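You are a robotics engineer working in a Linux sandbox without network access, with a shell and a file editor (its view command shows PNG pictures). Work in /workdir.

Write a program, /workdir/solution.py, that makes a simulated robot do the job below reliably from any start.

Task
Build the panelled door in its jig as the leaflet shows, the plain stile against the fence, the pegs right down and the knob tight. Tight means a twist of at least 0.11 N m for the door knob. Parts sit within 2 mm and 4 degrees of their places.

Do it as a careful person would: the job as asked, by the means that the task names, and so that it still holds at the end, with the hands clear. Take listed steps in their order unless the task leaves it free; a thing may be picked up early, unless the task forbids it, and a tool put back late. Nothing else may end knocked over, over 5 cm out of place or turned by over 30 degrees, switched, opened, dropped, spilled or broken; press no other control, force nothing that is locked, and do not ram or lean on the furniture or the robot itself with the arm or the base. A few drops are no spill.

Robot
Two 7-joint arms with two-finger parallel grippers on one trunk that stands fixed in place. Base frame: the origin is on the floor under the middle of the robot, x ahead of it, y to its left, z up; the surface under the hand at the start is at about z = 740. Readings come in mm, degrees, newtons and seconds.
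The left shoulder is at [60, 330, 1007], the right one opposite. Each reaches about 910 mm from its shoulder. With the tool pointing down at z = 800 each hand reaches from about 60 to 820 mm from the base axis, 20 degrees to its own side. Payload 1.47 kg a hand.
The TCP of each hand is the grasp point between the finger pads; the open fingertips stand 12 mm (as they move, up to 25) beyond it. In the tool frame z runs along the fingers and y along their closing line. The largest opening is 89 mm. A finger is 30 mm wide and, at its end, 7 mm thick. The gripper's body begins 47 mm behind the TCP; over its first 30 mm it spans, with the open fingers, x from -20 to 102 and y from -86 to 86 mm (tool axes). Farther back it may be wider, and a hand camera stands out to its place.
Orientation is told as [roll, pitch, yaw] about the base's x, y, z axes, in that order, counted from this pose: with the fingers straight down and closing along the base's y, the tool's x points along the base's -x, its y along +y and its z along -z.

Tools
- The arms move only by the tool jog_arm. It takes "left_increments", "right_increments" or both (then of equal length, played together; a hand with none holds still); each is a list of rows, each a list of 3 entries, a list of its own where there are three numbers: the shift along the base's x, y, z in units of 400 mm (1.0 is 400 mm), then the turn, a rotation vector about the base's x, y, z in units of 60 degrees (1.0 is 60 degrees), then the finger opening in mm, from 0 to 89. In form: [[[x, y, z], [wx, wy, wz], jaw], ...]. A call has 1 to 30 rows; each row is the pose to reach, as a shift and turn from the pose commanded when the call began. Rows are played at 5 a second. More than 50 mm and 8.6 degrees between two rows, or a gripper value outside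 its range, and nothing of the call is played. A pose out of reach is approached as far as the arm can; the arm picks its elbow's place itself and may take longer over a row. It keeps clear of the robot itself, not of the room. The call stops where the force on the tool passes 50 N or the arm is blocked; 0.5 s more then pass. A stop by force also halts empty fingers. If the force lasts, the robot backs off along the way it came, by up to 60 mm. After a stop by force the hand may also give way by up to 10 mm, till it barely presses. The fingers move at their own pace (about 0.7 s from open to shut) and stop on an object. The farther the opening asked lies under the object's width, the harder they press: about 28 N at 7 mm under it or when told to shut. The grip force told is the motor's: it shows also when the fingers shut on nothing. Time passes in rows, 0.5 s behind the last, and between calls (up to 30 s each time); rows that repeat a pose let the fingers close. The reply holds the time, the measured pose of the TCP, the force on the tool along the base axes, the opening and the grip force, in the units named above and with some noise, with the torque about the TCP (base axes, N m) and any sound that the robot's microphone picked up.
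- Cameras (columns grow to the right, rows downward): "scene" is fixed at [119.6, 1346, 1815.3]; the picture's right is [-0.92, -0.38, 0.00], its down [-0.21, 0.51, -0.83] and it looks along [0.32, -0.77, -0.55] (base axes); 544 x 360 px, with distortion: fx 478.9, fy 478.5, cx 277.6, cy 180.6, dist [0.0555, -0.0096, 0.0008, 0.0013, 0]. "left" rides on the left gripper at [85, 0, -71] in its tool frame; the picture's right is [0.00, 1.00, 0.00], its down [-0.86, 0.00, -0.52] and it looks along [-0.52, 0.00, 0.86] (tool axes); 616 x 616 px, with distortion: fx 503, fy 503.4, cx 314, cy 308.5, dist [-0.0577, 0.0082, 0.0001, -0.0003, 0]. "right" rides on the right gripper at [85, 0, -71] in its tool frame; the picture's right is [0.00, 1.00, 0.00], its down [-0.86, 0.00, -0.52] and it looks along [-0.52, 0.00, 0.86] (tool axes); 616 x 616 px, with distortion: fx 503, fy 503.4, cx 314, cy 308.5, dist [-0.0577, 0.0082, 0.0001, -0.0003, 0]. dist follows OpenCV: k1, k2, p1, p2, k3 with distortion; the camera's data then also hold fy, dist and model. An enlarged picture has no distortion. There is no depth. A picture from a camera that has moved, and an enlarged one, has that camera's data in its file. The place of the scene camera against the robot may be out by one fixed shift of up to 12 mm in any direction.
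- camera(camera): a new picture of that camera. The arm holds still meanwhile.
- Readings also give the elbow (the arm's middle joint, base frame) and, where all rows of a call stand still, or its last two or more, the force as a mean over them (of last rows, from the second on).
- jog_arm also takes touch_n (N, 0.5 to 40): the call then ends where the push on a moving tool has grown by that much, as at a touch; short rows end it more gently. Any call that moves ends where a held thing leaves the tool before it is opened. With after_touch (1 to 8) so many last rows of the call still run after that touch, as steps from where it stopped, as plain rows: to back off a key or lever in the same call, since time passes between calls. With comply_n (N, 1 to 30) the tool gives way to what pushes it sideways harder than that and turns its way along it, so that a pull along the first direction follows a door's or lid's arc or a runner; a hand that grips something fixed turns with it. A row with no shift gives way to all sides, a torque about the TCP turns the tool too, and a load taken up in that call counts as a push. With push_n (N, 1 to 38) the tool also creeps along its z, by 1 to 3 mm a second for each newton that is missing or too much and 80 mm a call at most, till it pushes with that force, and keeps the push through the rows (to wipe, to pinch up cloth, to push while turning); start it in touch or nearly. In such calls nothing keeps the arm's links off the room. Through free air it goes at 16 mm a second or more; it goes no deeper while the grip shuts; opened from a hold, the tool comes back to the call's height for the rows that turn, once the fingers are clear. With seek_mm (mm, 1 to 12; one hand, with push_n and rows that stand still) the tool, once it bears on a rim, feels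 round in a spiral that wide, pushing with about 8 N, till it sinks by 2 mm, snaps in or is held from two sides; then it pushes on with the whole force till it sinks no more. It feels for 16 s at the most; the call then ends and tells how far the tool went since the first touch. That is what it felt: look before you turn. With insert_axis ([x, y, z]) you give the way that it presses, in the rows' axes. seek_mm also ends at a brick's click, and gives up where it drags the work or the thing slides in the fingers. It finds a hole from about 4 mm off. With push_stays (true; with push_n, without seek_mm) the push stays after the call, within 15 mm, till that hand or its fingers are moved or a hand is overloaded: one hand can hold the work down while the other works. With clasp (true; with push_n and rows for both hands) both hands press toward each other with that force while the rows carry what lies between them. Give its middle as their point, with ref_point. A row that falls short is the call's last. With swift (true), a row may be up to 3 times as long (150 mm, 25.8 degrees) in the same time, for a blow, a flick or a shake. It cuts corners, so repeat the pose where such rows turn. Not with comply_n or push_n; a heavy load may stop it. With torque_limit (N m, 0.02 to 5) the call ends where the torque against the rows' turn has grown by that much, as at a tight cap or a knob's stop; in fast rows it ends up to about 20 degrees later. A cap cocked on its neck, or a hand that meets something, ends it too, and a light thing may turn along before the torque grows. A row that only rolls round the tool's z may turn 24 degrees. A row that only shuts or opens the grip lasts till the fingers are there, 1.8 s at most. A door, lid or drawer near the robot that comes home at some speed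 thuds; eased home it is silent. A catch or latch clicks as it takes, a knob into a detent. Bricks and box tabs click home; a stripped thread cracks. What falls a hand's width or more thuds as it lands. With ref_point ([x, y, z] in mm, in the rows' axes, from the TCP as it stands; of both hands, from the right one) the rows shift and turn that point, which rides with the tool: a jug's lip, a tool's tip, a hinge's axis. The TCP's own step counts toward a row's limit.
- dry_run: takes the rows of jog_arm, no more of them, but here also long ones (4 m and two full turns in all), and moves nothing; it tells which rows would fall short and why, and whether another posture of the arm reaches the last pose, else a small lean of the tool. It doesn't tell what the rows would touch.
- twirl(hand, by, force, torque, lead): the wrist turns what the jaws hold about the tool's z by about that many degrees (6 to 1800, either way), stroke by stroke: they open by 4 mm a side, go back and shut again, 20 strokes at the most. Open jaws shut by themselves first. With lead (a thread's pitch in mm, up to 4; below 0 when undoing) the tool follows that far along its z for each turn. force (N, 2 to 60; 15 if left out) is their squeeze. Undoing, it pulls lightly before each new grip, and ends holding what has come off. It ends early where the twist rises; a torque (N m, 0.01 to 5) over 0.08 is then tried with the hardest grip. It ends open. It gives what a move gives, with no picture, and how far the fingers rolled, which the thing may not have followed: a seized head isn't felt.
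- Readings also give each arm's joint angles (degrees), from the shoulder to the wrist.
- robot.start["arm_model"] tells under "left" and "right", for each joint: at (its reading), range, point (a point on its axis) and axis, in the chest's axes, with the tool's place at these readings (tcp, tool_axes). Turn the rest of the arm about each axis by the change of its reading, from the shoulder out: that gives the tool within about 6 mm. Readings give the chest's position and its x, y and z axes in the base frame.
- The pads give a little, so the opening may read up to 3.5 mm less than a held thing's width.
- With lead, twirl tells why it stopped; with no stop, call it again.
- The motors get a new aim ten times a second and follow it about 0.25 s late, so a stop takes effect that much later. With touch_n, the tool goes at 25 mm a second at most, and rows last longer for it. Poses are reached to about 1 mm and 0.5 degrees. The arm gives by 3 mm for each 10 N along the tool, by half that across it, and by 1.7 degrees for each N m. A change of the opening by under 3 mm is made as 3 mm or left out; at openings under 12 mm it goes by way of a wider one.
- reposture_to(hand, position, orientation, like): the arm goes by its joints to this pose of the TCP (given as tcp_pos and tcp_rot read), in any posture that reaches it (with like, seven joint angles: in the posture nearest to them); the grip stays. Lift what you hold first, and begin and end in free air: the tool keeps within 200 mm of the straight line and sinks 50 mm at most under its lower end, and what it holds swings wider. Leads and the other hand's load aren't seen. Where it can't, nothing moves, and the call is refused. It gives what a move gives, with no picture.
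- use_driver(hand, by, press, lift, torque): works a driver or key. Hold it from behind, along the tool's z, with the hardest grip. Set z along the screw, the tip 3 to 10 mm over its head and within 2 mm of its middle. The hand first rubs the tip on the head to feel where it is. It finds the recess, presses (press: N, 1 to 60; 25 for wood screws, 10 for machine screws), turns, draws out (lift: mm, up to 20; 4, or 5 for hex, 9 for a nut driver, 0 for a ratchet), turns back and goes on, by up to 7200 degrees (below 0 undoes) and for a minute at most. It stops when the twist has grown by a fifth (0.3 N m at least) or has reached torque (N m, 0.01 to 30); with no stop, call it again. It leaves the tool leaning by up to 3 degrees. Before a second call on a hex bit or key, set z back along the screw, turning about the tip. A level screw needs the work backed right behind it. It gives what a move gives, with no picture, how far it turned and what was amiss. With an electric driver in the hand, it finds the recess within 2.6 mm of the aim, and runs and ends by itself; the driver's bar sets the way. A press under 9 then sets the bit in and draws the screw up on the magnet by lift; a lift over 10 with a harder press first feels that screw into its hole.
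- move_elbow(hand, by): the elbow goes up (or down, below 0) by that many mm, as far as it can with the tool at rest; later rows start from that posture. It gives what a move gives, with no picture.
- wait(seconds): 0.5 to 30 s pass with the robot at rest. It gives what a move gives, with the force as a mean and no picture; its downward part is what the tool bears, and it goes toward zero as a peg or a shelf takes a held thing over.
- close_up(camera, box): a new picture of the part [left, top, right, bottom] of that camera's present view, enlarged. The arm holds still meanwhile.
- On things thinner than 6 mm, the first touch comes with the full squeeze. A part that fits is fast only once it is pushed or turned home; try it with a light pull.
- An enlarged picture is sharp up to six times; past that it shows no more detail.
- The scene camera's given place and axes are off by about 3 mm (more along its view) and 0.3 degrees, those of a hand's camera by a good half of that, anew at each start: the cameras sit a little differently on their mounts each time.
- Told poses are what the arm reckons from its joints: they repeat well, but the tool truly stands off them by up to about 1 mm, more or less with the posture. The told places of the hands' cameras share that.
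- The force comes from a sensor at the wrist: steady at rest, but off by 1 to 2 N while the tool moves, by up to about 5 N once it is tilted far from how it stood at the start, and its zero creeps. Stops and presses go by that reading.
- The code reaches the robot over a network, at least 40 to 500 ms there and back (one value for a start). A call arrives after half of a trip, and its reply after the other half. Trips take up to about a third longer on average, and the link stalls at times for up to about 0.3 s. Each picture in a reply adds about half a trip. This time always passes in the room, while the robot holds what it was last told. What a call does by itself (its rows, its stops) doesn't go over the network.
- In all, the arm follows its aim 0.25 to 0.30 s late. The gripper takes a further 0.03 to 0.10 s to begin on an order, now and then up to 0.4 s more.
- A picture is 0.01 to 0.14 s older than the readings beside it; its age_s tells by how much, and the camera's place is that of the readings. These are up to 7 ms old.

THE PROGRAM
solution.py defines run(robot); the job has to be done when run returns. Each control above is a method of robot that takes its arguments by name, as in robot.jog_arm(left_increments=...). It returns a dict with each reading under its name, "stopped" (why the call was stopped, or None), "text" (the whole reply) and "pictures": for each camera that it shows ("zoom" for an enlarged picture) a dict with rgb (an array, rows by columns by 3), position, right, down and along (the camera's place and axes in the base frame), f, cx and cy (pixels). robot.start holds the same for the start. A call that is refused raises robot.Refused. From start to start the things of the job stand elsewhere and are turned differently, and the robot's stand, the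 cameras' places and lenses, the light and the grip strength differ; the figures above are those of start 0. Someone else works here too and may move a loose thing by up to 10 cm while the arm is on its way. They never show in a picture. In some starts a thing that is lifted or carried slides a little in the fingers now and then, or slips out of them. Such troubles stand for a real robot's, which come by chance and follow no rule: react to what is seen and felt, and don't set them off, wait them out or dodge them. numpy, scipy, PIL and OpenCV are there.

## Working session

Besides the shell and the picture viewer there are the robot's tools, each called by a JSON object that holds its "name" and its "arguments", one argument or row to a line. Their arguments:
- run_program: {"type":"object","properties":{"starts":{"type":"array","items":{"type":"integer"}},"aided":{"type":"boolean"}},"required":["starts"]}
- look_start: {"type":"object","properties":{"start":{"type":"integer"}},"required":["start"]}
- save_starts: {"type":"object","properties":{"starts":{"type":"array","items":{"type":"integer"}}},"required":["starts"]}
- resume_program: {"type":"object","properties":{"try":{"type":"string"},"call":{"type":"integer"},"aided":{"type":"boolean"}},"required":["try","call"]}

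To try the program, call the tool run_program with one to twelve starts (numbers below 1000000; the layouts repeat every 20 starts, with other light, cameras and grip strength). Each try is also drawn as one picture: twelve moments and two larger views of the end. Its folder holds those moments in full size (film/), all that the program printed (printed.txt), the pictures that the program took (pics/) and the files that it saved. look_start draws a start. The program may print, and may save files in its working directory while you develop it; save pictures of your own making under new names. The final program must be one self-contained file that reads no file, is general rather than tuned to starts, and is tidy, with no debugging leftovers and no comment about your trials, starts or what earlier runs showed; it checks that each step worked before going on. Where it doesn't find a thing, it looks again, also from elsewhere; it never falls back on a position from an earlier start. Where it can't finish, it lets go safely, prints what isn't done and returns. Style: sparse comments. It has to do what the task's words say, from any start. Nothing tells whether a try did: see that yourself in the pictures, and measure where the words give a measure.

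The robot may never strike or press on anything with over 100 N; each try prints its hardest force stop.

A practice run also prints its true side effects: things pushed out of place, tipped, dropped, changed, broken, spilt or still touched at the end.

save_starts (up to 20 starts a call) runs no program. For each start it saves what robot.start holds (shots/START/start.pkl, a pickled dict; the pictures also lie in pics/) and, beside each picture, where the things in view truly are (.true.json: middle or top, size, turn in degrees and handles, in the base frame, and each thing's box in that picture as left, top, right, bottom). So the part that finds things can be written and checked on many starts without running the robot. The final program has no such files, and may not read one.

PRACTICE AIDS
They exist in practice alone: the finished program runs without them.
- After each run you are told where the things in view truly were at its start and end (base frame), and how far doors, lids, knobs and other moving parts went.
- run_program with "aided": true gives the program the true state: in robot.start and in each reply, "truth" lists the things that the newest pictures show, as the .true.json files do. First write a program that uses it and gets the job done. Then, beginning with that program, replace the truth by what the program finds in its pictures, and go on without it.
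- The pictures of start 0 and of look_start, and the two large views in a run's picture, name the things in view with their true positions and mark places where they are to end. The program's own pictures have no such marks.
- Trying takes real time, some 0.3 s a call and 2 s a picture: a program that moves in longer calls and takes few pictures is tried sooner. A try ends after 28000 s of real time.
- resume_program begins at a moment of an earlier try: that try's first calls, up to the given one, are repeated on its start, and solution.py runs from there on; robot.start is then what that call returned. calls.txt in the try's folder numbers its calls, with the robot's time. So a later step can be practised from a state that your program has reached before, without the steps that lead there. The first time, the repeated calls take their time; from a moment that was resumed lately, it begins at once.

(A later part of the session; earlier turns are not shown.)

```bash
cd /workdir; cat dev/s3_arm.py; sed -n 1,260p dev/s4_bench.py
```

```text
# ---------------------------------------------------------------- arms

WRIST_RANGE = (125.0, 630.0)


class Hand:
    def __init__(self, robot, side):
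        self.robot, self.side = robot, side
        self.sign = 1 if side == 'left' else -1
        chest = Pose(robot.start['chest position'], np.array(robot.start['chest axes']).T)
        self.shoulder = chest(robot.start['arm_model'][side]['point'][0])
        self.read(robot.start)
        self.aim, self.jaw = self.pose, OPEN
        self.held = self.grip = self.width = None
        self.parked = False
        view = View(robot.start['pictures'][side], self.pose, self.gap)
        self.first_views, self.green = [view], view.green
        self.mount = find_mount(self.first_views)

    def look(self):
        view = View(self.robot.camera(camera=self.side)['pictures'][self.side], self.pose, self.gap, self.mount, self.green)
        self.green = view.green
        if len(self.first_views) < 4 and self.gap > OPEN - 1:
            self.first_views.append(view)
            self.mount = find_mount(self.first_views)
        return view

    def read(self, reply):
        key = self.side + '_'
        self.pose = Pose(reply[key + 'tcp_pos'], turn(*reply[key + 'tcp_rot'][::-1]))
        self.force = np.array(reply[key + 'contact_force'])
        self.moment = np.array(reply[key + 'moment'])
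        self.gap = reply[key + 'finger_gap']
        self.squeeze = reply[key + 'gripper_force']
        self.joints = reply[key + 'joint angles']
        self.reply = reply

    def stretch(self, pose):
        """The distance from shoulder to wrist, and the last joint's angle counted from its end."""
        x, y, z = pose.local(self.shoulder).tolist()
        return math.hypot(math.hypot(x, y) - 76, z - 247), (math.degrees(math.atan2(y, -x)) + 15 * self.sign) % 360

    def strain(self, *poses):
        """0 where the poses are easy to take one after the other, inf where they are not possible."""
        worst, last = 0.0, None
        for pose in poses:
            reach, roll = self.stretch(pose)
            if not WRIST_RANGE[0] < reach < WRIST_RANGE[1] or not 25 < roll < 335:
                return np.inf
            if last is not None and abs(roll - last) > 180:
                return np.inf
            last = roll
            worst = max(worst, max(reach - 590, 200 - reach, 0) / 40 + max(abs(roll - 180) - 115, 0) / 40)
        return worst

    def play(self, rows, **options):
        """Plays (pose, jaw) rows; returns why they were stopped, or None."""
        self.parked = False
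        for i in range(0, len(rows), 20):
            part = rows[i:i + 20]
            steps = [[((pose.p - self.aim.p) / 400).tolist(), (rotvec(pose.R @ self.aim.R.T) / 60).tolist(),
                      float(np.clip(jaw, 0, OPEN))] for pose, jaw in part]
            self.read(self.robot.jog_arm(**{self.side + '_increments': steps}, **options))
            self.aim, self.jaw = part[-1]
            stopped = self.reply['stopped']
            miss = self.pose.p - self.aim.p
            slew = rotvec(self.pose.R @ self.aim.R.T)
            loaded = np.linalg.norm(self.force) > 3
            if not stopped and not loaded and (np.linalg.norm(miss) > 3.5 or np.linalg.norm(slew) > 2.5):
                log('SHORT', self.side, miss, slew, self.joints, self.reply['text'].split('chest axes')[-1][60:])
                stopped = 'fell short'
            if stopped:
                self.aim = self.pose
                return stopped
            if not loaded:
                # The commanded pose is not told; keep its estimate near what is measured.
                self.aim = Pose(self.aim.p + 0.35 * miss, spin(0.35 * slew) @ self.aim.R)
        return None

    def between(self, start, goal, step, long_way=False):
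        """Poses from start to goal; with long_way the yaw keeps off the last joint's end."""
        swing = wrap(goal.yaw - start.yaw)
        if long_way:
            now = self.stretch(start)[1]
            if np.linalg.norm((start.p - self.aim.p)[:2]) < 1:
                now += 360 * round((180 + self.sign * self.joints[6] - now) / 360)
            bearing = [np.degrees(np.arctan2(*(q.p - self.shoulder)[1::-1])) for q in (start, goal)]
            guess = self.stretch(goal)[1] - now + wrap(bearing[1] - bearing[0])
            swing = guess + wrap(swing - guess)
        lean = turn(-start.yaw) @ start.R
        change = rotvec(turn(-goal.yaw) @ goal.R @ lean.T)
        angle = np.hypot(swing, np.linalg.norm(change))
        count = int(max(np.linalg.norm(goal.p - start.p) / step, angle / min(7.5, 1.5 + step / 4))) + 1
        return [Pose(start.p + f * (goal.p - start.p), turn(start.yaw + f * swing) @ spin(f * change) @ lean)
                for f in np.arange(1, count + 1) / count]

    def line(self, goal, step=40.0, jaw=None, hold=0, **options):
        jaw = self.jaw if jaw is None else jaw
        poses = self.between(self.aim, goal, step) + [goal] * hold
        return self.play([(pose, jaw) for pose in poses], **options)

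    def can_follow(self, poses):
        return all(WRIST_RANGE[0] - 5 < self.stretch(pose)[0] < WRIST_RANGE[1] + 8 for pose in poses)

    def route(self, start, stations, step):
        poses, last = [], start
        for station in stations:
            poses += self.between(last, station, step, long_way=True)
            last = station
        return poses

    def cramped(self):
        """Whether the arm has drifted into a posture that would cost it reach."""
        return self.joints[0] > 85 or self.joints[1] < -10 or self.joints[5] < 0

    def twirl(self, by, **options):
        self.read(self.robot.twirl(hand=self.side, by=by, **options))
        self.aim, self.jaw = self.pose, self.gap
        return self.reply['fingers rolled'], self.reply['stopped']

    def reposture(self, goal):
        like = [-120, 50, 120, 120, -40, 90, self.sign * (self.stretch(goal)[1] - 180)]
        angles = Rotation.from_matrix(goal.R).as_euler('xyz', degrees=True)
        was = self.joints
        try:
            self.read(self.robot.reposture_to(hand=self.side, position=goal.p.tolist(),
                                              orientation=angles.tolist(), like=[float(a) for a in like]))
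        except self.robot.Refused as why:
            print('The %s arm keeps its posture: %s' % (self.side, why))
        log('reposture', self.side, was, self.joints)
        self.aim = self.pose


def eye_pose(target, yaw, slant, distance, high=0.0):
    """The hand pose whose camera looks slant degrees off the vertical, with target high degrees above its middle."""
    R = turn(yaw, LENS_TILT - slant)
    along = turn(yaw, high - slant) @ -UP
    return Pose(target - distance * along - R @ LENS, R)


BODY = np.array([(-22, 22, -86, 86, 47, 77), (-104, -60, -48, 48, 52, 100), (-90, 50, -60, 60, 77, 150),
                 (-55, 55, -55, 55, 150, 300)], float).reshape(-1, 3, 2)


@functools.lru_cache
def hand_boxes(gap):
    return np.vstack([finger_boxes(gap), BODY])


def lowest(pose, boxes):
    return pose.p[2] + (boxes.mean(2) @ pose.R[2] - np.ptp(boxes, axis=2) / 2 @ np.abs(pose.R[2])).min()


class Solids:
    """The things' boxes that reach above a height, to keep clear of."""

    def __init__(self, things, above=0.0):
        boxes = [(Pose((0, 0, 1e5)), np.zeros((3, 2)))]
        boxes += [(t.pose, box) for t in things for box in t.shape.boxes if t.pose(corners(box))[:, 2].max() > above]
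        self.centres = np.array([pose(box.mean(1)) for pose, box in boxes])
        self.halves = np.array([np.ptp(box, axis=1) / 2 for _, box in boxes])
        self.axes = np.array([pose.R for pose, _ in boxes])

    def clearance(self, pose, boxes):
        """The least gap between these boxes, placed at pose, and the things'."""
        half = np.ptp(boxes, axis=2) / 2
        between = self.centres - pose(boxes.mean(2))[:, None]
        cross = np.abs(pose.R.T @ self.axes)
        mine = np.abs(between @ pose.R) - half[:, None] - np.einsum('mij,mj->mi', cross, self.halves)
        theirs = np.abs(np.einsum('nmi,mij->nmj', between, self.axes)) - self.halves - np.einsum('mij,ni->nmj', cross, half)
        return np.maximum(mine, theirs).max(2).min()


def in_picture(pose, points):
    """The share of the points that a hand at this pose would see past its open fingers."""
    q = (pose * CAMERA).local(points)
    u, v = np.abs(q[:, 0] / q[:, 2]), q[:, 1] / q[:, 2]
    return np.mean((u < 0.56) & (np.abs(v) < 0.56) & ((v < 0.13) | (u < 0.28)))


# ---------------------------------------------------------------- looking, travelling and handling

WIDTH = {'plain stile': 36, 'knob stile': 36, 'upturned stile': 38, 'rail': 40, 'muntin': 32, 'panel': 58, 'peg': 10, 'knob': 30}
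HOVER = 55.0

# A grip is the hand's pose in the thing's frame, the width between the pads and the opening to come down with.
Grip = namedtuple('Grip', 'pose width opening cost')
Plan = namedtuple('Plan', 'cost hand thing grip goal')


def tips_at(point, R, gap):
    """The hand pose, turned as R, that has the middle of the fingertips' ends at this point."""
    return Pose(point + tip_depth(gap) * R[:, 2], R)


def flat_grips(thing):
    width, reach = WIDTH[thing.kind], int(thing.shape.boxes[0, 0, 1] - 25) // 16 * 16
    levels = (2, 5, 7.5) if thing.kind == 'panel' else (2.5, 6.5, 10.5, 14)
    for along, yaw, pitch, level in itertools.product(range(-reach, reach + 1, 16), (0, 180), (0, 10, -10, 20, -20), levels):
        pose = tips_at(vec(along, 0, level + 16 * abs(np.sin(np.radians(pitch)))), turn(yaw, pitch), width)
        yield pose, width, (along / 55) ** 2 + abs(pitch) / 10 + (level / 7) ** 2


def upturned_grips(thing):
    """The hand leans a little toward the raised side, so that it has far to lean the other way."""
    level = thing.pose.inv() * flat(*thing.middle[:2], lowest(thing.pose, STILE.boxes), thing.pose.yaw)
    for along, yaw, pitch in itertools.product((0, 24, -24, 48, -48), (0, 180), (0, 10, -10)):
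        R = turn(roll=-9 * np.sign(thing.pose.R[2, 1])) @ turn(yaw, pitch)
        yield level * tips_at(vec(along, 0, 7 + abs(pitch) / 3.5), R, 38), 38, (along / 40) ** 2 + abs(pitch) / 5


def standing_grips(thing):
    width = WIDTH[thing.kind]
    for yaw, pitch, level in itertools.product(range(0, 360, 15), (0, 12, -12), (25, 30) if thing.kind == 'peg' else (13, 16)):
        yield tips_at(vec(0, 0, level), turn(yaw, pitch), width), width, abs(pitch) / 4 + level / 5


def lying_grips(thing):
    """A hand that leans to take it can then lean the other way to stand it up."""
    peg = thing.kind == 'peg'
    level = thing.pose.inv() * Pose(thing.pose(20 * UP), turn(thing.pose.yaw, thing.pose.tilt - 90 if peg else 0))
    ways = [(yaw, 0) for yaw in range(0, 360, 90 if peg else 15)]
    ways += itertools.product((0, 180), (35, -35, 45, -45, 55, -55))
    ways += itertools.product((90, 270), (25, -25))
    dips = (3.4, 2, 0.5) if peg else (11, 7, 4)
    for (yaw, lean), aside, dip in itertools.product(ways, (0, 6, -6, 12, -12) if peg else (0, 6, -6), dips):
        R, width = turn(yaw, lean), 40 if peg and yaw % 180 else WIDTH[thing.kind]
        tips = turn(yaw) @ vec(aside + 3 * np.sign(lean), 0, -dip) - 16 * np.sign(lean) * R[:, 0]
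        yield level * tips_at(tips, R, width), width, abs(lean) / 30 + abs(aside) / 8 + 1.5 * dips.index(dip) + (yaw % 180 > 0)


def grips(thing):
    """The ways to take a thing, the best first."""
    if thing.round:
        ways = lying_grips(thing) if thing.lying else standing_grips(thing)
    else:
        ways = upturned_grips(thing) if thing.kind in FALLEN else flat_grips(thing)
    return sorted((Grip(pose, width, width + play, cost + price) for pose, width, cost in ways for play, price in ((12, 0), (6, 1))),
                  key=lambda grip: grip.cost)


def upright(kind, spot):
    """The poses of a part that stands the right way up at this spot."""
    poses = [spot * flat(0, 0, 0, yaw) for yaw in range(0, 360, 30 if kind in ('peg', 'knob') else 180)]
    return poses + [pose * Pose((0, 0, 40), turn(0, 180)) for pose in poses if kind == 'peg']


def laid_down(kind, spot, leans):
    """The poses of a peg or the knob that lies at this spot."""
    return [settle(Thing(kind, Pose()).moved(spot.p, turn(yaw, lean)), []).pose
            for yaw in range(0, 360, 30) for lean in leans]


class Bench:
    """What lies where, and the two hands that work on it."""

    def __init__(self, robot):
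        self.robot = robot
        self.hands = [Hand(robot, 'left'), Hand(robot, 'right')]
        self.things, self.jig, self.last_seen = [], None, None
        self.surveys = self.misses = 0

    def others(self, *these):
        return [thing for thing in self.things if thing not in these]

    def loose(self, *kinds):
        return [thing for thing in self.things if thing.kind in (kinds or PARTS) and not thing.built]

    def count(self, kind):
        return sum(thing.part == kind for thing in self.things)

    def missing(self, sort=Shape):
        return [kind for kind, count in PARTS.items() if self.count(kind) < count and isinstance(SHAPES[kind], sort)]

    # Travelling

    def clear_height(self, hand, pose, jaw):
        """The pose, raised if need be till the hand and its load pass over everything on the bench."""
        top = max([TABLE + 45] + [t.pose(corners(np.c_[t.shape.low, t.shape.high]))[:, 2].max()
                                  for t in self.others(hand.held) if t.kind != 'leaflet'])
        under = min(lowest(pose, hand_boxes(gap)) for gap in (jaw, hand.jaw)) - 8
        if hand.held:
            under = min(under, lowest(pose * hand.grip.inv(), hand.held.shape.boxes))
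        return pose.raised(max(0, top + 10 - under))

    def passes(self, hand, poses, jaw):
        tall = Solids([t for t in self.things if t.kind == 'leaflet'])
        boxes = hand_boxes(max(jaw, hand.jaw))
        return all(tall.clearance(pose, boxes) > 6 and
                   (not hand.held or tall.clearance(pose * hand.grip.inv(), hand.held.shape.boxes) > 6) for pose in poses)

    def way(self, hand, goal, jaw):
        """Rows that lead up, across and down to goal, round the leaflet."""
        up, over = (self.clear_height(hand, pose, jaw) for pose in (hand.aim, goal))
        for back_up, back_over in sorted(itertools.product((0, 70, 150, 240), repeat=2), key=sum):
            vias = [pose.shifted(-back * unit((pose.p - hand.shoulder * (1, 0.5, 0)) * (1, 0.3, 0)))
                    for pose, back in ((up, back_up), (over, back_over)) if back]
            across = hand.route(up, vias + [over], 30.0 if hand.held else 45.0)
            if self.passes(hand, across[1:-1], jaw) and hand.can_follow(across):
                rise = hand.between(hand.aim, up, 20.0) if up.p[2] > hand.aim.p[2] + 1 else []
                down = hand.between(over, goal, 20.0) if over.p[2] > goal.p[2] + 1 else []
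                return [(pose, hand.jaw) for pose in rise] + [(pose, jaw) for pose in across + down + [goal]]
        return []

    def go(self, hand, goal, jaw):
        """Whether the hand got there. If it is stopped, it goes back a little along the way it came."""
        rows = self.way(hand, goal, jaw)
        stopped = hand.play(rows) if rows else 'no way'
        self.check_load(hand)
        log('go', hand.side, stopped, goal, hand.joints)
        if rows and stopped:
            here = np.argmin([np.linalg.norm(pose.p - hand.pose.p) + np.linalg.norm(rotvec(pose.R.T @ hand.pose.R)) for pose, _ in rows])
            hand.line(rows[max(here - 1, 0)][0], step=15.0)
        return not stopped

    def park(self, hand):
        """Takes the hand out to its side, and gives the arm a posture with room to every side."""
        home = flat(400, 480 * hand.sign, TABLE + 300, 150 * hand.sign)
        arrived = self.go(hand, home, OPEN)
        if not arrived:
            hand.line(hand.aim.at_height(max(hand.aim.p[2], TABLE + 200)))
        if not arrived or hand.cramped():
            hand.reposture(home)
        if np.linalg.norm(hand.pose.p - home.p) > 20:
            raise Trouble('the %s arm cannot get out of the way' % hand.side)
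        hand.parked = True

    def travel(self, hand, goal, jaw=None):
        jaw = hand.jaw if jaw is None else jaw
        other = self.hands[1 - self.hands.index(hand)]
        if not other.parked and (goal.p[1] * hand.sign < 260 or other.pose.p[1] * other.sign < 150):
            self.park(other)
        if hand.cramped() and not hand.held and not hand.parked:
            self.park(hand)
        arrived = self.go(hand, goal, jaw)
        # The parking place may be off the bench, so no load is taken there.
        if not arrived and not hand.held:
            self.park(hand)
            arrived = self.go(hand, goal, jaw)
        if not arrived:
            raise Trouble('the %s arm cannot get there' % hand.side)

    def check_load(self, hand):
        if hand.held and (hand.squeeze < 5 or abs(hand.gap - hand.width) > 5):
            thing, hand.held = hand.held, None
            thing.pose = Pose(hand.pose.p, thing.pose.R)
            self.lose(thing, 'is no longer between the fingers')

    def lose(self, thing, how):
        if not thing.built:
            self.things.remove(thing)
            self.last_seen = thing.pose.p
        raise Trouble('the %s %s' % (thing.kind, how))

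    # Looking

    def look_at(self, points, least, avoid=None):
        """A picture of the points from as nearly overhead as is easy, and from elsewhere than the view to avoid."""
        points = np.asarray(points, float)
        centre = (points.min(0) + points.max(0)) / 2
        solids, boxes, options = Solids(self.things), hand_boxes(OPEN), []
        for hand, yaw, slant, distance in itertools.product(self.hands, range(0, 360, 30), (0, 10, 22), least * vec(1, 1.2, 1.45, 1.8)):
            pose = eye_pose(centre, yaw, slant + 5, distance, 6)
            cost = (hand.strain(pose) + slant / 14 + distance / 90 + 25 * (1 - in_picture(pose, points))
                    + abs(hand.stretch(pose)[1] - hand.stretch(hand.aim)[1]) / 250
                    + np.linalg.norm(pose.p - hand.aim.p) / 600)
            if avoid is not None:
                cost += max(0, 110 - np.linalg.norm((pose(LENS) - avoid.eye)[:2])) / 15
            options.append((cost, len(options), hand, pose))
        for cost, _, hand, pose in sorted(options):
            if np.isfinite(cost) and solids.clearance(pose, boxes) > 15:
                self.travel(hand, pose, OPEN)
                return hand.look()
        raise Trouble('there is no way to look at that place')

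    def look_down(self, x, y, far):
        hand = self.hands[0 if y >= 0 else 1]
        poses = [eye_pose(vec(x - short, y, TABLE), yaw, slant, distance) for short in (0, 70, 140)
                 for distance in (far, 440) for slant in (0, 10, 20, 30) for yaw in (180, 90 * hand.sign)]
        self.travel(hand, min(poses, key=lambda pose: hand.strain(pose) + poses.index(pose) / 3), OPEN)
        return hand.look()

    def survey(self):
        """Goes over the whole bench, row by row, till everything is found; each time from other places."""
        views = [] if self.surveys else [hand.first_views[0] for hand in self.hands]
        middle = (self.jig.pose.p[1] if self.jig else 0) + (0, 0, 60, -60)[self.surveys % 4]
        far = (540, 540, 420, 470)[self.surveys % 4]
        self.surveys += 1
        for x in (570, 400, 720):
            views += [self.look_down(x, middle + y, far) for y in (480, 160, -480, -160)]
            for kind, finder in (('jig', find_jig), ('leaflet', find_leaflet)):
                self.things += [] if self.count(kind) else filter(None, [finder(views)])
            self.jig = next((thing for thing in self.things if thing.kind == 'jig'), None)
            if self.jig:
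                self.take_in(views, fallen=self.surveys > 1)
                if self.count('leaflet') and not self.missing():
                    return
        if self.jig:
            self.note([thing for thing in find_flat(views, self.missing(Flat), self.things, 30, piled=True) if thing.fit > 0.6])

    def take_in(self, views, fallen=True):
        """Brings what is known up to date with these views."""
        for thing in self.loose():
            view = best_view(views, thing)
            if share_in_view(view, thing, self.others(thing)) > 0.9:
                seen = refine(thing, view, self.things)
                if seen.fit > 0.5:
                    thing.pose = seen.pose
                else:
                    log('gone', thing, '%.2f' % seen.fit)
                    self.things.remove(thing)
                    self.last_seen = thing.pose.p
        flats, turned = self.missing(Flat), self.missing(Turned)
        if flats:
            found = find_flat(views, flats + ['rack'] * (not self.count('rack')), self.things)
            found += find_at_fence(views, self.jig, self.things) if 'plain stile' in flats else []
            found += find_on_edge(views, flats, self.things) if fallen else []
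            found += find_upturned(views, self.things) if fallen and 'knob stile' in flats else []
            self.note(best_apart(found, self.things))
        if turned:
            self.note(find_turned(views, turned, self.things))

    def note(self, found):
        for thing in sorted(found, key=lambda one: -one.fit):
            if self.count(thing.part) < PARTS.get(thing.part, thing.fit > 0.7):
                self.things.append(thing)
                log('found', thing, '%.2f' % thing.fit)

    def search(self):
        """Looks for what is missing: from two sides around the place where it was lost, then everywhere."""
        near, self.last_seen = self.last_seen, None
        if near is not None and self.missing():
            around = near * (1, 1, 0) + [(x, y, TABLE + 15) for x in (-130, 0, 130) for y in (-130, 0, 130)]
            views = [self.look_at(around, 330)]
            self.take_in(views + [self.look_at(around, 330, avoid=views[0])])
        if self.missing():
            self.survey()

    # Handling
```

```bash
cd /workdir; sed -n 260,520p dev/s4_bench.py
```

```text
    def cost_at(self, hand, pose, grip, solids):
        """How awkward it is to come down on a thing that lies at pose."""
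        at = pose * grip.pose
        cost = hand.strain(at, at.raised(HOVER)) if at.tilt < 62 else np.inf
        if np.isfinite(cost):
            boxes = hand_boxes(grip.opening)
            if lowest(at, BODY) < TABLE + 12 or lowest(at, boxes) < TABLE + 1.2:
                return np.inf
            room = solids.clearance(at, boxes)
            if room < 1.2 or min(solids.clearance(at.raised(dz), boxes) for dz in (20, HOVER)) < 1.2:
                return np.inf
            cost += max(0, 8 - solids.clearance(at.raised(6), boxes)) / 3 + max(0, 2 - room) + (at.tilt / 45) ** 2
        return cost

    def plan(self, thing, goals):
        """The easiest way to take the thing to one of the goals."""
        solids = Solids(self.others(thing))
        best = Plan(np.inf, None, thing, None, None)
        for grip in grips(thing):
            if grip.cost >= best.cost:
                break
            for hand in self.hands:
                first = grip.cost + self.cost_at(hand, thing.pose, grip, solids)
                roll = hand.stretch(thing.pose * grip.pose)[1]
                for goal in goals if first < best.cost else ():
                    cost = first + abs(hand.stretch(goal * grip.pose)[1] - roll) / 250
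                    if cost < best.cost:
                        cost += self.cost_at(hand, goal, grip, solids)
                        if cost < best.cost:
                            best = Plan(cost, hand, thing, grip, goal)
        return best

    def free_spots(self, thing, near, on_board=False):
        """Level places with room to spare for the thing, the nearest to that point first."""
        others = self.others(thing)
        solids = Solids([other for other in others if other is not self.jig])
        (x0, y0, _), (x1, y1, _) = thing.shape.low - 20, thing.shape.high + 20
        ground = np.array(list(itertools.product(np.linspace(x0, x1, 24), np.linspace(y0, y1, 6), [0])))
        # What is round may roll, so it is kept well away from the bench's edge.
        spots = self.jig.pose([(x, y, 0) for x in range(-182 if thing.round else -222, 0, 20) for y in range(-480, 481, 20)])
        for spot, yaw in itertools.product(sorted(spots, key=lambda spot: np.linalg.norm(spot[:2] - near[:2])), (0, 90)):
            pose = flat(*spot, self.jig.pose.yaw + yaw)
            heights = support(others, pose(ground))
            pose = pose.at_height(heights[0])
            if (np.ptp(heights) < 1 and heights[0] < TABLE + 1 + BOARD * on_board
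                    and self.jig.pose.local(pose(ground))[:, 0].min() > -280
                    and solids.clearance(pose, thing.shape.boxes) > (35 if thing.round else 18)):
                yield pose

    def pass_on(self, thing, goals=()):
        """Puts the thing where it can be taken to one of the goals, or at least out in the open."""
        log('pass on', thing)
        if self.plan(thing, [thing.pose]).hand:
            nears = [thing.pose.p, vec(self.jig.pose.p[0] - 222, 0)] + [goal.p for goal in goals[:1]]
            spots = [spot for near in nears for spot in
                     itertools.islice(self.free_spots(thing, near, bool(goals) and not thing.round), 0, 21, 7)]
            if thing.kind == 'knob' and thing.pose.tilt > 150:
                plan = self.turn_over(thing, spots)
            else:
                plan = self.best_stage(thing, [upright(thing.kind, spot) for spot in spots], lambda pose: goals)
                if thing.lying and not plan:
                    leans = [90 if thing.kind == 'peg' else KNOB_LEAN]
                    plan = self.best_stage(thing, [laid_down(thing.kind, spot, leans) for spot in spots],
                                           lambda pose: upright(thing.kind, flat(*pose.p[:2], TABLE)))
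            if plan:
                return self.carry(plan)
        return self.drag(thing, self.way_out(thing))

    def best_stage(self, thing, choices, onward):
        """The plan to one of the lists of poses from which the way to the onward poses is easiest, or None."""
        start, options = thing.pose, []
        for plan in [self.plan(thing, poses) for poses in choices]:
            if plan.hand:
                thing.pose, after = plan.goal, onward(plan.goal)
                cost = plan.cost + np.linalg.norm(plan.goal.p - start.p) / 100
                options.append((cost + min(self.plan(thing, after).cost if after else 0, 30), len(options), plan))
        thing.pose = start
        return min(options)[2] if options else None

    def turn_over(self, knob, spots):
        """A plan that lays the upturned knob on its side or, failing that, moves it to where there is more room."""
        start = knob.pose
        for leans, yaws, places in (([KNOB_LEAN, 90], range(0, 360, 30), spots), ([180], [0], spots[::-1])):
            # It is round, so the hand may lean from any side.
            for spot, yaw in itertools.product(places, yaws):
                knob.pose = start * flat(0, 0, 0, yaw)
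                plan = self.plan(knob, laid_down('knob', spot, leans))
                if plan.hand:
                    return plan
        return None

    def way_out(self, thing):
        """The shift that leads the thing away from what hems it in, and into easy reach."""
        walls = Solids(self.others(thing), above=thing.pose(thing.shape.skin)[:, 2].min() + 2.5)
        now = self.jig.pose.local(thing.middle)
        options = []
        for heading, length in itertools.product(range(0, 360, 30), (15, 30, 50, 80)):
            shift = length * turn(thing.pose.yaw + heading)[:, 0]
            rooms = [walls.clearance(thing.pose.shifted(f * shift), thing.shape.boxes) for f in np.linspace(0, 1, 6)]
            x, y, _ = self.jig.pose.local(thing.middle + shift)
            if min(rooms) > min(rooms[0], 0) - 2 and min(now[0], -230) <= x <= max(now[0], 55) and abs(y) <= max(abs(now[1]), 480):
                options.append((length / 15 - min(rooms[-1], 22) + max(x + 60, 0) / 5, *shift))
        if not options:
            raise Trouble('there is no way to take the %s' % thing.kind)
        return vec(*min(options)[1:])

    def drag(self, thing, shift):
        """Presses shut fingers on a thing that leaves them no room to grip, and draws it along."""
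        top = vec(*thing.middle[:2], thing.middle[2] + WIDTH[thing.kind] / 2) if thing.round else thing.pose(vec(0, 0, thing.shape.high[2]))
        solids, options = Solids(self.others(thing)), []
        for hand, yaw in itertools.product(self.hands, range(0, 360, 30)):
            at = tips_at(top, turn(thing.pose.yaw + yaw), 0)
            if solids.clearance(at, hand_boxes(0)) > 0.5 or not thing.round and solids.clearance(at.raised(3), hand_boxes(0)) > 0.5:
                options.append((hand.strain(at, at.shifted(shift)) + abs(np.sin(np.radians(yaw))), len(options), hand, at))
        cost, _, hand, at = min(options, default=(np.inf, 0, None, None))
        if not np.isfinite(cost):
            raise Trouble('there is no way to reach the %s' % thing.kind)
        self.travel(hand, at.raised(20), 0)
        touched = hand.line(at.raised(-6), step=3.0, touch_n=3.0)
        if touched:
            hand.line(hand.aim.shifted(shift), step=5.0, push_n=4.0 if thing.round or thing.kind in FALLEN else 12.0)
        log('drag', thing, shift, touched and touched[:10], hand.pose.p - at.p, hand.force)
        hand.line(hand.aim.at_height(at.p[2] + 25), step=5.0)
        self.lose(thing, 'has been drawn aside')

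    def set_right(self, thing):
        """Turns a part that has fallen on its edge or upside down a quarter turn nearer to lying as it should."""
        view = self.look_at(thing.pose(thing.shape.face), 215)
        fits = [refine(thing, view, self.things)]
        if thing.part == 'knob stile':
            fits.append(fit_upturned(view, thing.middle, thing.pose.yaw, self.others(thing)))
        seen = max(fits, key=lambda one: one.fit)
        log('set right', thing, seen, ['%.2f' % one.fit for one in fits])
        if seen.fit < 0.6:
            self.lose(thing, 'is not where it was')
        self.things = self.others(thing) + [seen]
        if seen.kind in ON_EDGE:
            self.topple(seen, view)
        else:
            self.tip(seen)

    def topple(self, thing, view):
        """Rolls a part from its edge onto its face, with any stud upward."""
        walls, across = Solids(self.others(thing), above=thing.pose.p[2] + 2.5), thing.pose.R[:, 1]
        side = max((1, -1), key=lambda way: walls.clearance(thing.pose.shifted(27 * way * across), thing.shape.boxes))
        self.drag(thing, 28 * (-stud_side(view, thing) if thing.part == 'knob stile' else side) * across)

    def tip(self, thing):
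        """Takes the upturned stile by its corners and tips it past its balance, onto its edge."""
        roll = (thing.pose.tilt + 36) * np.sign(thing.pose.R[2, 1])
        choices = [[thing.moved(spot(27 * UP), turn(spot.yaw + half, 0, roll)).pose for half in (0, 180)]
                   for spot in itertools.islice(self.free_spots(thing, thing.pose.p), 0, 60, 5)]
        plan = self.best_stage(thing, choices, lambda pose: ())
        if not plan:
            self.drag(thing, self.way_out(thing))
        hand = plan.hand
        self.take(plan)
        self.travel(hand, (plan.goal * hand.grip).raised(12))
        hand.line(hand.aim.raised(-24), step=2.5, touch_n=3.5)
        self.check_load(hand)
        log('tip', hand.pose, hand.gap, hand.force)
        self.release(hand, hand.gap + 4)
        # The upper pad leads it over, while the lower one gets out of its way.
        hand.line(hand.aim.shifted(18 * unit(plan.goal.R[:, 2] * (1, 1, 0)) + 8 * UP), step=3.0)
        self.lose(thing, 'has been tipped over')

    def carry(self, plan):
        self.take(plan)
        self.set_down(plan.hand, plan.goal, plan.grip.opening)

    def take(self, plan, along=()):
        """Comes down on the thing and grips it. What the closer look corrects goes for the things along, too."""
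        hand, thing, grip = plan.hand, plan.thing, plan.grip
        self.misses += 1
        if self.misses > 3 and thing.pose.tilt > 2:
            self.misses = 0
            self.drag(thing, self.way_out(thing))
        self.travel(hand, (thing.pose * grip.pose).raised(HOVER), OPEN)
        view = hand.look()
        seen = refine(thing, view, self.things)
        if seen.fit < 0.82 and thing.round:
            seen = max([seen] + find_again(view, thing, self.others(thing)), key=lambda one: one.fit - 0.05 * (one is not seen))
        elif seen.fit < 0.7 and thing.pose.p[2] > TABLE + BOARD + 2:
            seen = max(seen, refine(thing, view, self.things, 2 * LEANING), key=lambda one: one.fit)
        shift, swing = seen.middle - thing.middle, np.linalg.norm(rotvec(seen.pose.R @ thing.pose.R.T))
        log('take', thing, hand.side, 'fit %.2f' % seen.fit, shift, grip.pose, grip.opening, '%.1f' % plan.cost)
        if seen.fit < 0.5:
            self.lose(thing, 'is not where it was')
        thing.pose = seen.pose
        if np.linalg.norm(shift) > (5 if along else 7) or swing > 12:
            raise Trouble('the %s has moved' % thing.kind)
        for other in along:
            other.pose = other.pose.shifted(shift * (1, 1, 0))
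        at = thing.pose * grip.pose
        hand.line(at.raised(38), jaw=grip.opening, hold=2)
        if hand.line(at.raised(-3 * thing.lying), step=5.0, touch_n=4.0) and hand.pose.p[2] > at.p[2] + 1.5:
            log('came down', hand.pose, at)
            self.lose(thing, 'was in the way of the fingers')
        hand.line(hand.aim, jaw=max(grip.width - 10, 0))
        hand.held, hand.width = thing, grip.width
        self.check_load(hand)
        self.misses = 0
        # The fingers have centred it between them.
        seat, planned = hand.pose.inv() * thing.pose, grip.pose.inv()
        hand.grip = Pose((seat.p[0], planned.p[1], seat.p[2]), planned.R).inv()

    def release(self, hand, opening):
        thing, hand.held = hand.held, None
        thing.pose = hand.pose * hand.grip.inv()
        hand.line(hand.aim, jaw=opening, hold=1)

    def set_down(self, hand, goal, opening):
        """Lowers what the hand holds till it is borne, and lets go."""
        thing, at = hand.held, goal * hand.grip
        self.travel(hand, at.raised(12))
        stopped = hand.line(at.raised(-4), step=2.5, touch_n=3.5)
        self.check_load(hand)
        log('set', hand.held.kind, stopped and stopped[:12], np.round(hand.pose.p - at.p, 1), hand.force)
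        self.release(hand, opening)
        thing.pose = goal.shifted((hand.pose.p - at.p) * (1, 1, 0))
        if thing.kind == 'peg' and goal.tilt > 170:
            thing.pose = flat(*thing.middle - 20 * UP)

    def put_aside(self, hand):
        """Sets what the hand holds down on a free spot, if it can."""
        thing, solids = hand.held, Solids(self.others(hand.held))
        grip = Grip(hand.grip, hand.width, hand.width + 10, 0)
        goals = [goal for spot in itertools.islice(self.free_spots(thing, hand.pose.p), 0, 42, 7) for goal in upright(thing.kind, spot)]
        costs = [self.cost_at(hand, goal, grip, solids) + np.linalg.norm(rotvec(goal.R @ grip.pose.R @ hand.pose.R.T)) / 100 for goal in goals]
        if goals and np.isfinite(min(costs)):
            try:
                self.set_down(hand, goals[np.argmin(costs)], grip.opening)
            except Trouble as why:
                print('The %s could not be put aside: %s.' % (thing.kind, why))

    def let_go(self):
        """Lowers whatever is still held right where it is, and lifts the hands."""
        for hand in self.hands:
            if hand.held:
                thing = hand.held
                hand.line(hand.aim.at_height(TABLE + 20), step=5.0, touch_n=4.0)
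                self.release(hand, hand.width + 10)
                self.things.remove(thing)
                self.last_seen = thing.pose.p
            elif hand.jaw < hand.gap - 3:
                hand.line(hand.aim, jaw=hand.gap + 6)
            if not hand.parked:
                hand.line(self.clear_height(hand, hand.aim, hand.jaw), step=15.0)
```

```bash
cd /workdir; cat dev/s5_door.py
```

```text
# ---------------------------------------------------------------- the door

# In the leaflet's order: the kind of part and its place (x, y, yaw) in the jig. A flat part is set down
# at x = start, slid in the fingers up to x = held_to, and pushed from there.
Step = namedtuple('Step', 'kind x y yaw start held_to', defaults=(0, None, None))
PLAIN_STILE = Step('plain stile', -18, 0, -90, -62, -56)
RAILS = [Step('rail', -98, 110, 0, -131, -98), Step('rail', -98, -110, 180, -131, -98)]
INFILL = [Step('panel', -59, 0, 90, -222, -160), Step('muntin', -98, 0, 90, -210, -150), Step('panel', -137, 0, 90, -222, -167)]
KNOB_STILE = Step('knob stile', -178, 0, 90, -212, -207)
FRAME = [PLAIN_STILE, *RAILS, *INFILL, KNOB_STILE]
PEGS = [Step('peg', x, y) for x in (-23, -173) for y in (-109, 109)]
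KNOB = Step('knob', -180, 0)
SQUARING = Step('squaring up', 0, 0)
STEPS = [*FRAME, *PEGS, KNOB, SQUARING]

# How far above its seat a peg or the knob stands on the rim.
RIM = {'peg': 18.0, 'knob': 12.0}
PITCH, TIGHT = 1.0, 0.2
AROUND = [radius * turn(angle + 30 * ring)[:, 0] for ring, radius in enumerate((0, 1, 1.75, 2.1))
          for angle in range(0, 360 if radius else 1, 60)]


class Door(Bench):

    def __init__(self, robot):
        super().__init__(robot)
        self.done, self.tries, self.pushes = {}, Counter(), Counter()

    def errors(self, part, step):
        """How far the part lies ahead of its place, to the left of it, and turned from it."""
        local = self.jig.pose.inv() * part.pose
        return local.p[0] - step.x, local.p[1] - step.y, wrap(local.yaw - step.yaw, 180 if step in INFILL else 360)

    def in_lane(self, part, step):
        ahead, aside, askew = self.errors(part, step)
        return (step.start - step.x - 110 < ahead < 3 and abs(aside) < 7 and abs(askew) < 4
                and part.pose.tilt < 1 and abs(part.pose.p[2] - TABLE - BOARD) < 2 and self.jig.pose.local(part.pose.p)[0] > -235)

    def is_home(self, part, step, slack=0.0):
        ahead, aside, askew = self.errors(part, step)
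        # The panels and the muntin go aside with the rails, and come back with them.
        return (self.in_lane(part, step) and ahead > -1.0 - slack and abs(askew) < 1.5 + slack
                and (abs(aside) < 3 + slack or step in INFILL))

    def fixed(self):
        return [self.jig, *self.done.values()]

    def look_at_jig(self):
        """Measures the jig and the parts on it in one picture."""
        view = self.look_at(self.jig.pose([(x, y, 12) for x in (15, -100, -190, -235) for y in (-140, 0, 140)
                                           if x > -200 or not y]), 280)
        seen = refine(self.jig, view, self.things)
        if seen.fit < 0.4:
            raise Trouble('the jig is not to be seen')
        move = flat(*seen.pose.p, seen.pose.yaw) * flat(*self.jig.pose.p, self.jig.pose.yaw).inv()
        for thing in self.things:
            if thing is self.jig or self.on_jig(thing):
                thing.pose = move * thing.pose
        for step, part in list(self.done.items()):
            if step in FRAME and step not in INFILL and len(outline(view, part, self.others(part), False)[0]) > 25:
                seen = refine(part, view, self.things, spans=(3, 1.6, 1, 1))
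                log('   built', seen.kind, np.array(self.errors(seen, step)), '%.2f' % seen.fit)
                part.pose = seen.pose if seen.fit > 0.4 else part.pose
                covered = any(later in self.done and later.kind != step.kind for later in STEPS[STEPS.index(step):])
                if not covered and (seen.fit < 0.25 or not self.is_home(part, step, 0.7 if step is KNOB_STILE else 3)):
                    self.done.pop(step).built = False
        self.take_in([view])

    def on_jig(self, thing):
        x, y, _ = self.jig.pose.local(thing.pose(thing.shape.face)).T
        return ((-248 < x) & (x < 22) & (np.abs(y) < 155)).any()

    def fetch(self, kind, goals):
        """A plan that takes one of the loose parts to a goal; or, having put one where such a plan begins, None."""
        parts = self.loose(kind)
        parts = [part for part in parts if self.on_jig(part) or not part.round and part.pose.p[2] > TABLE + 1] or parts
        plans = [plan for plan in (self.plan(part, goals) for part in parts if not part.lying) if plan.hand]
        if plans:
            return min(plans, key=lambda plan: plan.cost)
        parts.sort(key=lambda part: np.linalg.norm(part.pose.p - goals[0].p) - 300 * bool(self.plan(part, [part.pose]).hand))
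        self.pass_on(parts[0], goals)
        return None

    # The frame

    def advance_part(self, step):
        part = next((part for part in self.loose(step.kind) if self.in_lane(part, step)), None)
        allowed = 1.8 if step is KNOB_STILE else 4.0
        splayed = [rail for rail in RAILS if INFILL[0] in self.done and abs(self.tenon(rail)) > abs(rail.y) + allowed]
        if splayed and self.tries[step] % 3 == 1:
            self.close_in(splayed[0])
        elif part is None:
            goals = [self.jig.pose * flat(step.start, step.y, 0, step.yaw + half) for half in (0, 180)[:1 + (step in INFILL)]]
            plan = self.fetch(step.kind, goals)
            if plan:
                self.carry(plan)
        elif self.is_home(part, step, np.clip(0.25 * (self.pushes[step] - 2), 0, 0.7)):
            log('HOME', step.kind, np.array(self.errors(part, step)))
            part.built, self.done[step] = True, part
            return
        else:
            ahead, aside, askew = self.errors(part, step)
            side = self.lane(step) + (0, 0, 1.2, -1.2)[self.pushes[step] % 4] * (step is not PLAIN_STILE)
            log('lane', step.kind, np.array([ahead, aside, askew]), '%.1f' % side)
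            crooked = abs(step.y + aside - side) > 0.8
            stuck = self.pushes[step] and ahead < -2.5
            if step in RAILS or stuck or step.x + ahead < step.held_to - 2 and (step in INFILL or crooked):
                self.slide(part, step, side)
            if step not in RAILS:
                self.push(part, step)
        self.look_at_jig()

    def tenon(self, rail):
        """The y of the rail's free end."""
        return self.jig.pose.local(self.done[rail].pose(vec(-70 * np.sign(rail.y), 0, 0)))[1]

    def lane(self, step):
        """The y at which the part meets those that are already in."""
        if step is PLAIN_STILE or step in RAILS:
            return step.y
        ends = np.mean([self.tenon(rail) for rail in RAILS])
        return np.clip(0, ends - 0.4, ends + 0.4)

    def slide(self, part, step, side):
        """Grips the part where it lies and slides it toward the fence, feeling past corners that catch."""
        local = self.jig.pose.inv() * part.pose
        yaw = local.yaw - self.errors(part, step)[2]
        plan = self.plan(part, [part.pose])
        if not plan.hand:
            return self.drag(part, -20 * self.jig.pose.R[:, 0])
        hand = plan.hand
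        self.take(plan, along=self.fixed())

        def at(x, y, slant=0.0):
            return self.jig.pose * flat(x, y - WIDTH[part.kind] / 2 * np.radians(slant), -0.5, yaw + slant) * hand.grip

        def reached():
            return self.jig.pose.local((hand.pose * hand.grip.inv()).p)[0]

        lane, end = side, step.held_to + (3 if step in RAILS else 0)
        if local.p[0] > step.held_to:
            hand.line(at(step.held_to, local.p[1]), step=3.0, touch_n=25.0)
        hand.line(at(reached() - 2, side), step=2.0, touch_n=10.0)
        idle = hand.moment[2]
        for attempt in range(10):
            hand.line(at(end, side), step=3.0, touch_n=16.0 if step in RAILS else 8.0)
            self.check_load(hand)
            x = reached()
            if x > step.held_to - 2.5:
                break
            hand.line(at(x + 3.5, side), step=2.0)
            arm = hand.pose.p - (hand.pose * hand.grip.inv()).p
            twist = hand.moment[2] - idle + np.cross(arm, hand.force)[2] / 1000
            sideways = hand.force @ self.jig.pose.R[:, 1]
            log('  caught', '%.1f %.1f' % (x, reached()), hand.force, '%.2f' % twist)
            if reached() > x + 2.2:
                continue
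            if step in INFILL and abs(twist) > 0.1:
                # The free end goes in ahead and makes room, so that the caught one clears its corner.
                slant = 3.0 * np.sign(twist)
                hand.line(at(x - 1.5, side, slant), step=2.0)
                side -= 0.9 * np.sign(twist)
                hand.line(at(x - 1.5, side, slant), step=2.0)
                hand.line(at(x + 4, side), step=2.0, touch_n=8.0)
                log('  slanted', '%.1f' % reached(), hand.force)
            else:
                hand.line(at(x - 4, side), step=2.0)
                side = side + np.sign(sideways) if step in RAILS and abs(sideways) > 1.5 else lane + (1, -1, 2, -2)[attempt % 4]
                hand.line(at(x - 4, side), step=2.0)
        log('slid', part.kind, '%.1f' % reached(), hand.force)
        hand.line(Pose(hand.pose.p, hand.aim.R))
        self.release(hand, plan.grip.opening)
        local = self.jig.pose.inv() * part.pose
        part.pose = self.jig.pose * flat(*local.p[:2], 0, yaw)
        if local.p[0] < step.held_to - 3:
            raise Trouble('the %s does not slide in' % part.kind)
        return None

    def shove(self, part, place, beyond, force):
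        """Pushes the part along the x of its place with both fingers, wide apart, so that it stays square.

        Returns how far short of the place it stopped."""
        half = WIDTH[part.kind] / 2
        rear = place.local(part.pose([(x, y, 0) for x in (-55, 55) for y in (-half, half)]))[:, 0].min()

        def behind(x, yaw, pitch):
            R = turn(0, -pitch) @ turn(yaw)
            return place * tips_at(vec(x, 0, 2) + 14.8 * (2 * abs(R[2, 0]) * UP - turn(0, -pitch)[:, 0]), R, OPEN)

        solids, options = Solids(self.others(part)), []
        for hand, yaw, pitch in itertools.product(self.hands, (0, 180), (0, 8, 16)):
            first, last = behind(rear - 7, yaw, pitch), behind(beyond - half, yaw, pitch)
            room = min(solids.clearance(pose, hand_boxes(OPEN)) for pose in (first, behind(-half - 2, yaw, pitch), first.raised(30)))
            cost = hand.strain(first, last) + pitch / 6 + np.linalg.norm(first.p - hand.aim.p) / 800
            options.append((cost if room > 1.2 else np.inf, len(options), hand, first, last))
        cost, _, hand, first, last = min(options)
        if not np.isfinite(cost):
            raise Trouble('there is no way to push the %s' % part.kind)
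        self.travel(hand, first.raised(24), OPEN)
        if hand.line(first, step=5.0, touch_n=4.0) and hand.pose.p[2] > first.p[2] + 2:
            self.lose(part, 'was in the way of the fingers')
        hand.line(last, step=4.0, touch_n=force)
        short = (last.p - hand.pose.p) @ place.R[:, 0] - beyond
        log('pushed', part.kind, hand.side, '%.1f' % short, hand.force)
        hand.line(Pose(hand.pose.p - 5 * place.R[:, 0], hand.aim.R), step=3.0)
        return max(short, 0)

    def push(self, part, step):
        # The panels and the muntin have play in their grooves, so only the first of them is pushed to a stop.
        short = self.shove(part, self.jig.pose * flat(step.x, 0, 0), 9 * (step not in INFILL[1:]), min(14.0 + 4 * self.pushes[step], 26.0))
        self.pushes[step] += 1
        local = self.jig.pose.inv() * part.pose
        part.pose = self.jig.pose * flat(step.x - short, local.p[1], 0, local.yaw - self.errors(part, step)[2])

    def close_in(self, step):
        """Pushes a rail that has swung outward back to its place."""
        rail = self.done[step]
        self.shove(rail, self.jig.pose * flat(step.x, step.y, 0, -90 * np.sign(step.y)), 0, 6.0)
        rail.pose = self.jig.pose * flat(step.x + self.errors(rail, step)[0], step.y, 0, step.yaw)

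    # Pegs and knob

    def seat(self, step):
        """The stile that takes this peg or the knob, and the point of it on which that comes to stand."""
        stile = self.done[PLAIN_STILE if step.x > -100 else KNOB_STILE]
        points = [STUD] if step is KNOB else [vec(x, y, 0) for x, y, _ in stile.shape.holes]
        return stile, min(points, key=lambda point: abs(self.jig.pose.local(stile.pose(point))[1] - step.y))

    def bring(self, step):
        """Takes a peg or the knob over its seat. Returns the hand, and its pose for the thing right down."""
        stile, point = self.seat(step)
        goals = upright(step.kind, flat(*stile.pose(point)))[:12]
        plan = self.fetch(step.kind, goals)
        if not plan:
            return None, None
        hand, thing = plan.hand, plan.thing
        self.take(plan)
        self.travel(hand, (plan.goal * hand.grip).raised(RIM[step.kind] + 24))
        view = hand.look()
        thing.pose = hand.pose * hand.grip.inv()
        held = refine(thing, view, self.things, vec(0.7, FAST, 4, FAST, 3, FAST), frame=hand.pose.R)
        seen = refine(stile, view, self.things, SHIFT, spans=(3, 1.6, 1, 1))
        log('over', step.kind, 'stile', seen.pose.p - stile.pose.p, '%.2f' % seen.fit, 'held', hand.pose.R.T @ (held.pose.p - thing.pose.p), '%.1f %.2f' % (held.pose.tilt, held.fit))
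        if held.fit > 0.4 and np.linalg.norm(held.pose.p - thing.pose.p) > 1.5:
            hand.grip = held.pose.inv() * hand.pose
        if seen.fit < 0.4:
            raise Trouble('the %s is not where it was' % stile.kind)
        seat = Thing('stud', Pose(seen.pose(point), seen.pose.R))
        if step is KNOB:
            stud = refine(seat, view, (), vec(3, FAST, FAST, FAST, FAST, FAST), (3, 1.6, 1, 1), seen.pose.R)
            log('  stud', stud.pose.p - seat.pose.p, '%.2f' % stud.fit)
            seat = stud if stud.fit > 0.4 else seat
        return hand, Pose(seat.pose.p, plan.goal.R) * hand.grip

    def feel_in(self, hand, home):
        """Lowers the peg or knob into its seat and lets go. Where it meets the rim, it tries the places round about."""
        thing = hand.held
        rim, pitch = RIM[thing.kind], 2.2 if thing.kind == 'peg' else 1.1
        for offset in AROUND:
            aim = home.shifted(pitch * offset)
            hand.line(aim.raised(rim + 4), step=3.0, touch_n=4.0)
            hand.line(aim.raised(-3), step=2.5, touch_n=4.0)
            log('  feel', pitch * offset, hand.pose.p - home.p)
            if hand.pose.p[2] > home.p[2] + rim - 3:
                # A twist under light pressure lets a chamfer slide.
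                foot = Pose(hand.pose.p - 3 * UP, aim.R) * hand.grip.inv()
                hand.play([(foot * flat(0, 0, 0, twist) * hand.grip, hand.jaw) for twist in (0, 6, 12, 18, 12, 6, 0)])
                hand.line(hand.aim.raised(3))
                log('  twist', hand.pose.p - home.p)
                if hand.pose.p[2] < home.p[2] + rim - 1.8:
                    hand.line(aim.raised(-3), step=2.5, touch_n=4.0)
            self.check_load(hand)
            height = hand.pose.p[2] - home.p[2]
            if height < rim - 3:
                if thing.kind == 'knob' and height < THREAD - 3:
                    break
                self.release(hand, WIDTH[thing.kind] + 12)
                thing.pose = flat(*thing.pose.p)
                return thing
            hand.line(hand.aim.at_height(home.p[2] + max(height, rim) + 4))
        raise Trouble('the %s does not find its seat' % thing.kind)

    def press_on(self, hand, thing, force):
        """Presses on top of the thing with shut fingers, and so feels how high it stands."""
        top = tips_at(thing.pose(thing.shape.high * UP), hand.aim.R, 0)
        hand.line(top.raised(8), step=10.0)
        hand.line(hand.aim, jaw=0)
        touched = hand.line(top.raised(-22), step=2.5, touch_n=force)
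        sunk = top.p[2] - hand.pose.p[2] + 3 * np.sin(np.radians(top.tilt))
        hand.line(hand.aim.raised(15))
        if not touched:
            self.lose(thing, 'is not under the fingers')
        thing.pose = thing.pose.raised(-sunk)

    def insert(self, step):
        """Gets a peg or the knob into its seat. Returns it, and the open hand that is still about it."""
        stile, point = self.seat(step)
        for part in self.loose(step.kind):
            x, y, z = part.pose.p - stile.pose(point)
            if not part.lying and np.hypot(x, y) < 6 and z < RIM[step.kind] - 3:
                plan = self.plan(part, [part.pose])
                if not plan.hand:
                    raise Trouble('there is no way to reach the %s' % part.kind)
                self.take(plan)
                self.release(plan.hand, plan.grip.opening)
                return part, plan.hand
        hand, home = self.bring(step)
        return hand and self.feel_in(hand, home), hand

    def fit_peg(self, step):
        peg, hand = self.insert(step)
        for force in (8.0, 30.0) if peg else ():
            self.press_on(hand, peg, force)
            log('  pressed', '%.1f' % (peg.pose.p[2] - TABLE - BOARD))
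            if -4 < peg.pose.p[2] - TABLE - BOARD < 1.5:
                peg.built, self.done[step] = True, peg
                return
        if peg:
            self.push(self.done[KNOB_STILE], KNOB_STILE)
            raise Trouble('the peg does not go right down')

    def fit_knob(self, step):
        knob, hand = self.insert(step)
        if not knob:
            return
        stile, point = self.seat(step)
        axis = vec(*knob.pose.p[:2], stile.pose(point)[2])
        height, stopped = min(knob.pose.p[2] - axis[2], THREAD), None
        for _ in range(10):
            # The hand wanders as it twirls, so it is set back over the stud for each turn.
            hand.line(tips_at(axis + (12 + max(height, 0)) * UP, turn(hand.aim.yaw), WIDTH['knob']), step=4.0)
            rolled, stopped = hand.twirl(360, force=15, torque=TIGHT, lead=PITCH)
            height -= PITCH * rolled / 360
            log('  twirl', rolled, stopped, hand.pose.p - axis)
            if stopped:
                break
        knob.pose = flat(*axis + THREAD * UP)
        self.press_on(hand, knob, 5.0)
        log('  knob', '%.1f' % (knob.pose.p[2] - axis[2]))
        if 'torque' not in (stopped or '') or knob.pose.p[2] > axis[2] + 2.5:
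            raise Trouble('the knob is not tight yet')
        knob.built, self.done[step] = True, knob

    def square_up(self, step):
        """Tightening the knob shifts the door, so it is nudged sideways by the knob and pushed home again."""
        stile, knob = self.done[KNOB_STILE], self.done[KNOB]
        self.look_at_jig()
        ahead, aside, askew = self.errors(stile, KNOB_STILE)
        rails = np.mean([self.errors(self.done[rail], rail)[1] for rail in RAILS])
        log('square', np.array([ahead, aside, askew, rails]))
        if max(abs(aside), abs(rails), 2.3 * abs(askew) - ahead) < min(0.7 + 0.2 * self.tries[step], 1.8):
            self.done[step] = stile
            return
        aside = (aside + rails) / 2
        if abs(aside) > 0.5:
            knob.pose = flat(*stile.pose(STUD))
            options = [(hand, tips_at(knob.pose(12 * UP), turn(self.jig.pose.yaw + yaw), WIDTH['knob']))
                       for hand in self.hands for yaw in (0, 180)]
            hand, at = min(options, key=lambda pair: pair[0].strain(pair[1]) + np.linalg.norm(pair[0].aim.p - pair[1].p) / 500)
            self.travel(hand, at.raised(HOVER), OPEN)
            seen = refine(knob, hand.look(), self.things)
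            log('  nudge', seen.pose.p - knob.pose.p, '%.2f' % seen.fit)
            at = at.shifted((seen.pose.p - knob.pose.p) * (seen.fit > 0.5) - (aside + 0.6 * np.sign(aside)) * self.jig.pose.R[:, 1])
            hand.line(at.raised(38), jaw=44, hold=2)
            if not hand.line(at, step=5.0, touch_n=4.0):
                # The jaws stay wider than the knob, so that they cannot undo it.
                hand.line(at, jaw=WIDTH['knob'] + 1.2, hold=1)
                hand.line(at, jaw=44, hold=1)
        self.push(stile, KNOB_STILE)

    def undone(self):
        return [step for step in STEPS if step not in self.done]

    def work(self):
        """Takes the next step a stage further."""
        step = self.undone()[0]
        strays = [part for part in self.loose() if self.on_jig(part) and part.kind != step.kind
                  and not any(later.kind == part.kind and self.is_home(part, later, 2) for later in FRAME)]
        if self.loose(*FALLEN):
            self.set_right(self.loose(*FALLEN)[0])
        elif step is SQUARING:
            self.square_up(step)
        elif not self.loose(step.kind):
            self.tries[step] += 3
            raise Trouble('no %s is to be seen' % step.kind)
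        elif strays:
            self.pass_on(strays[0])
        else:
            (self.advance_part if step in FRAME else self.fit_peg if step in PEGS else self.fit_knob)(step)

    def build(self):
        trouble = None
        while self.undone():
            step = self.undone()[0]
            self.tries[step] += 1
            if self.tries[step] > 18:
                raise GiveUp(trouble or 'the %s does not go in' % step.kind)
            try:
                for hand in self.hands:
                    if hand.held:
                        self.put_aside(hand)
                if trouble:
                    self.let_go()
                if step is not SQUARING and (self.last_seen is not None or not self.loose(step.kind)):
                    self.search()
                if trouble and self.jig and step is not SQUARING:
                    self.look_at_jig()
                trouble = None
                self.work()
            except Trouble as why:
                trouble = why
                print('Trying again: %s.' % why)


def run(robot):
    door = Door(robot)
    try:
        door.build()
        print('The door is built.')
    except (GiveUp, robot.Refused) as why:
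        print('Not finished: %s. Not done: %s.' % (why, ', '.join(step.kind for step in door.undone())))
        door.let_go()
    for hand in door.hands:
        if not hand.parked:
            hand.line(hand.aim.at_height(max(hand.aim.p[2], TABLE + 260)))
```

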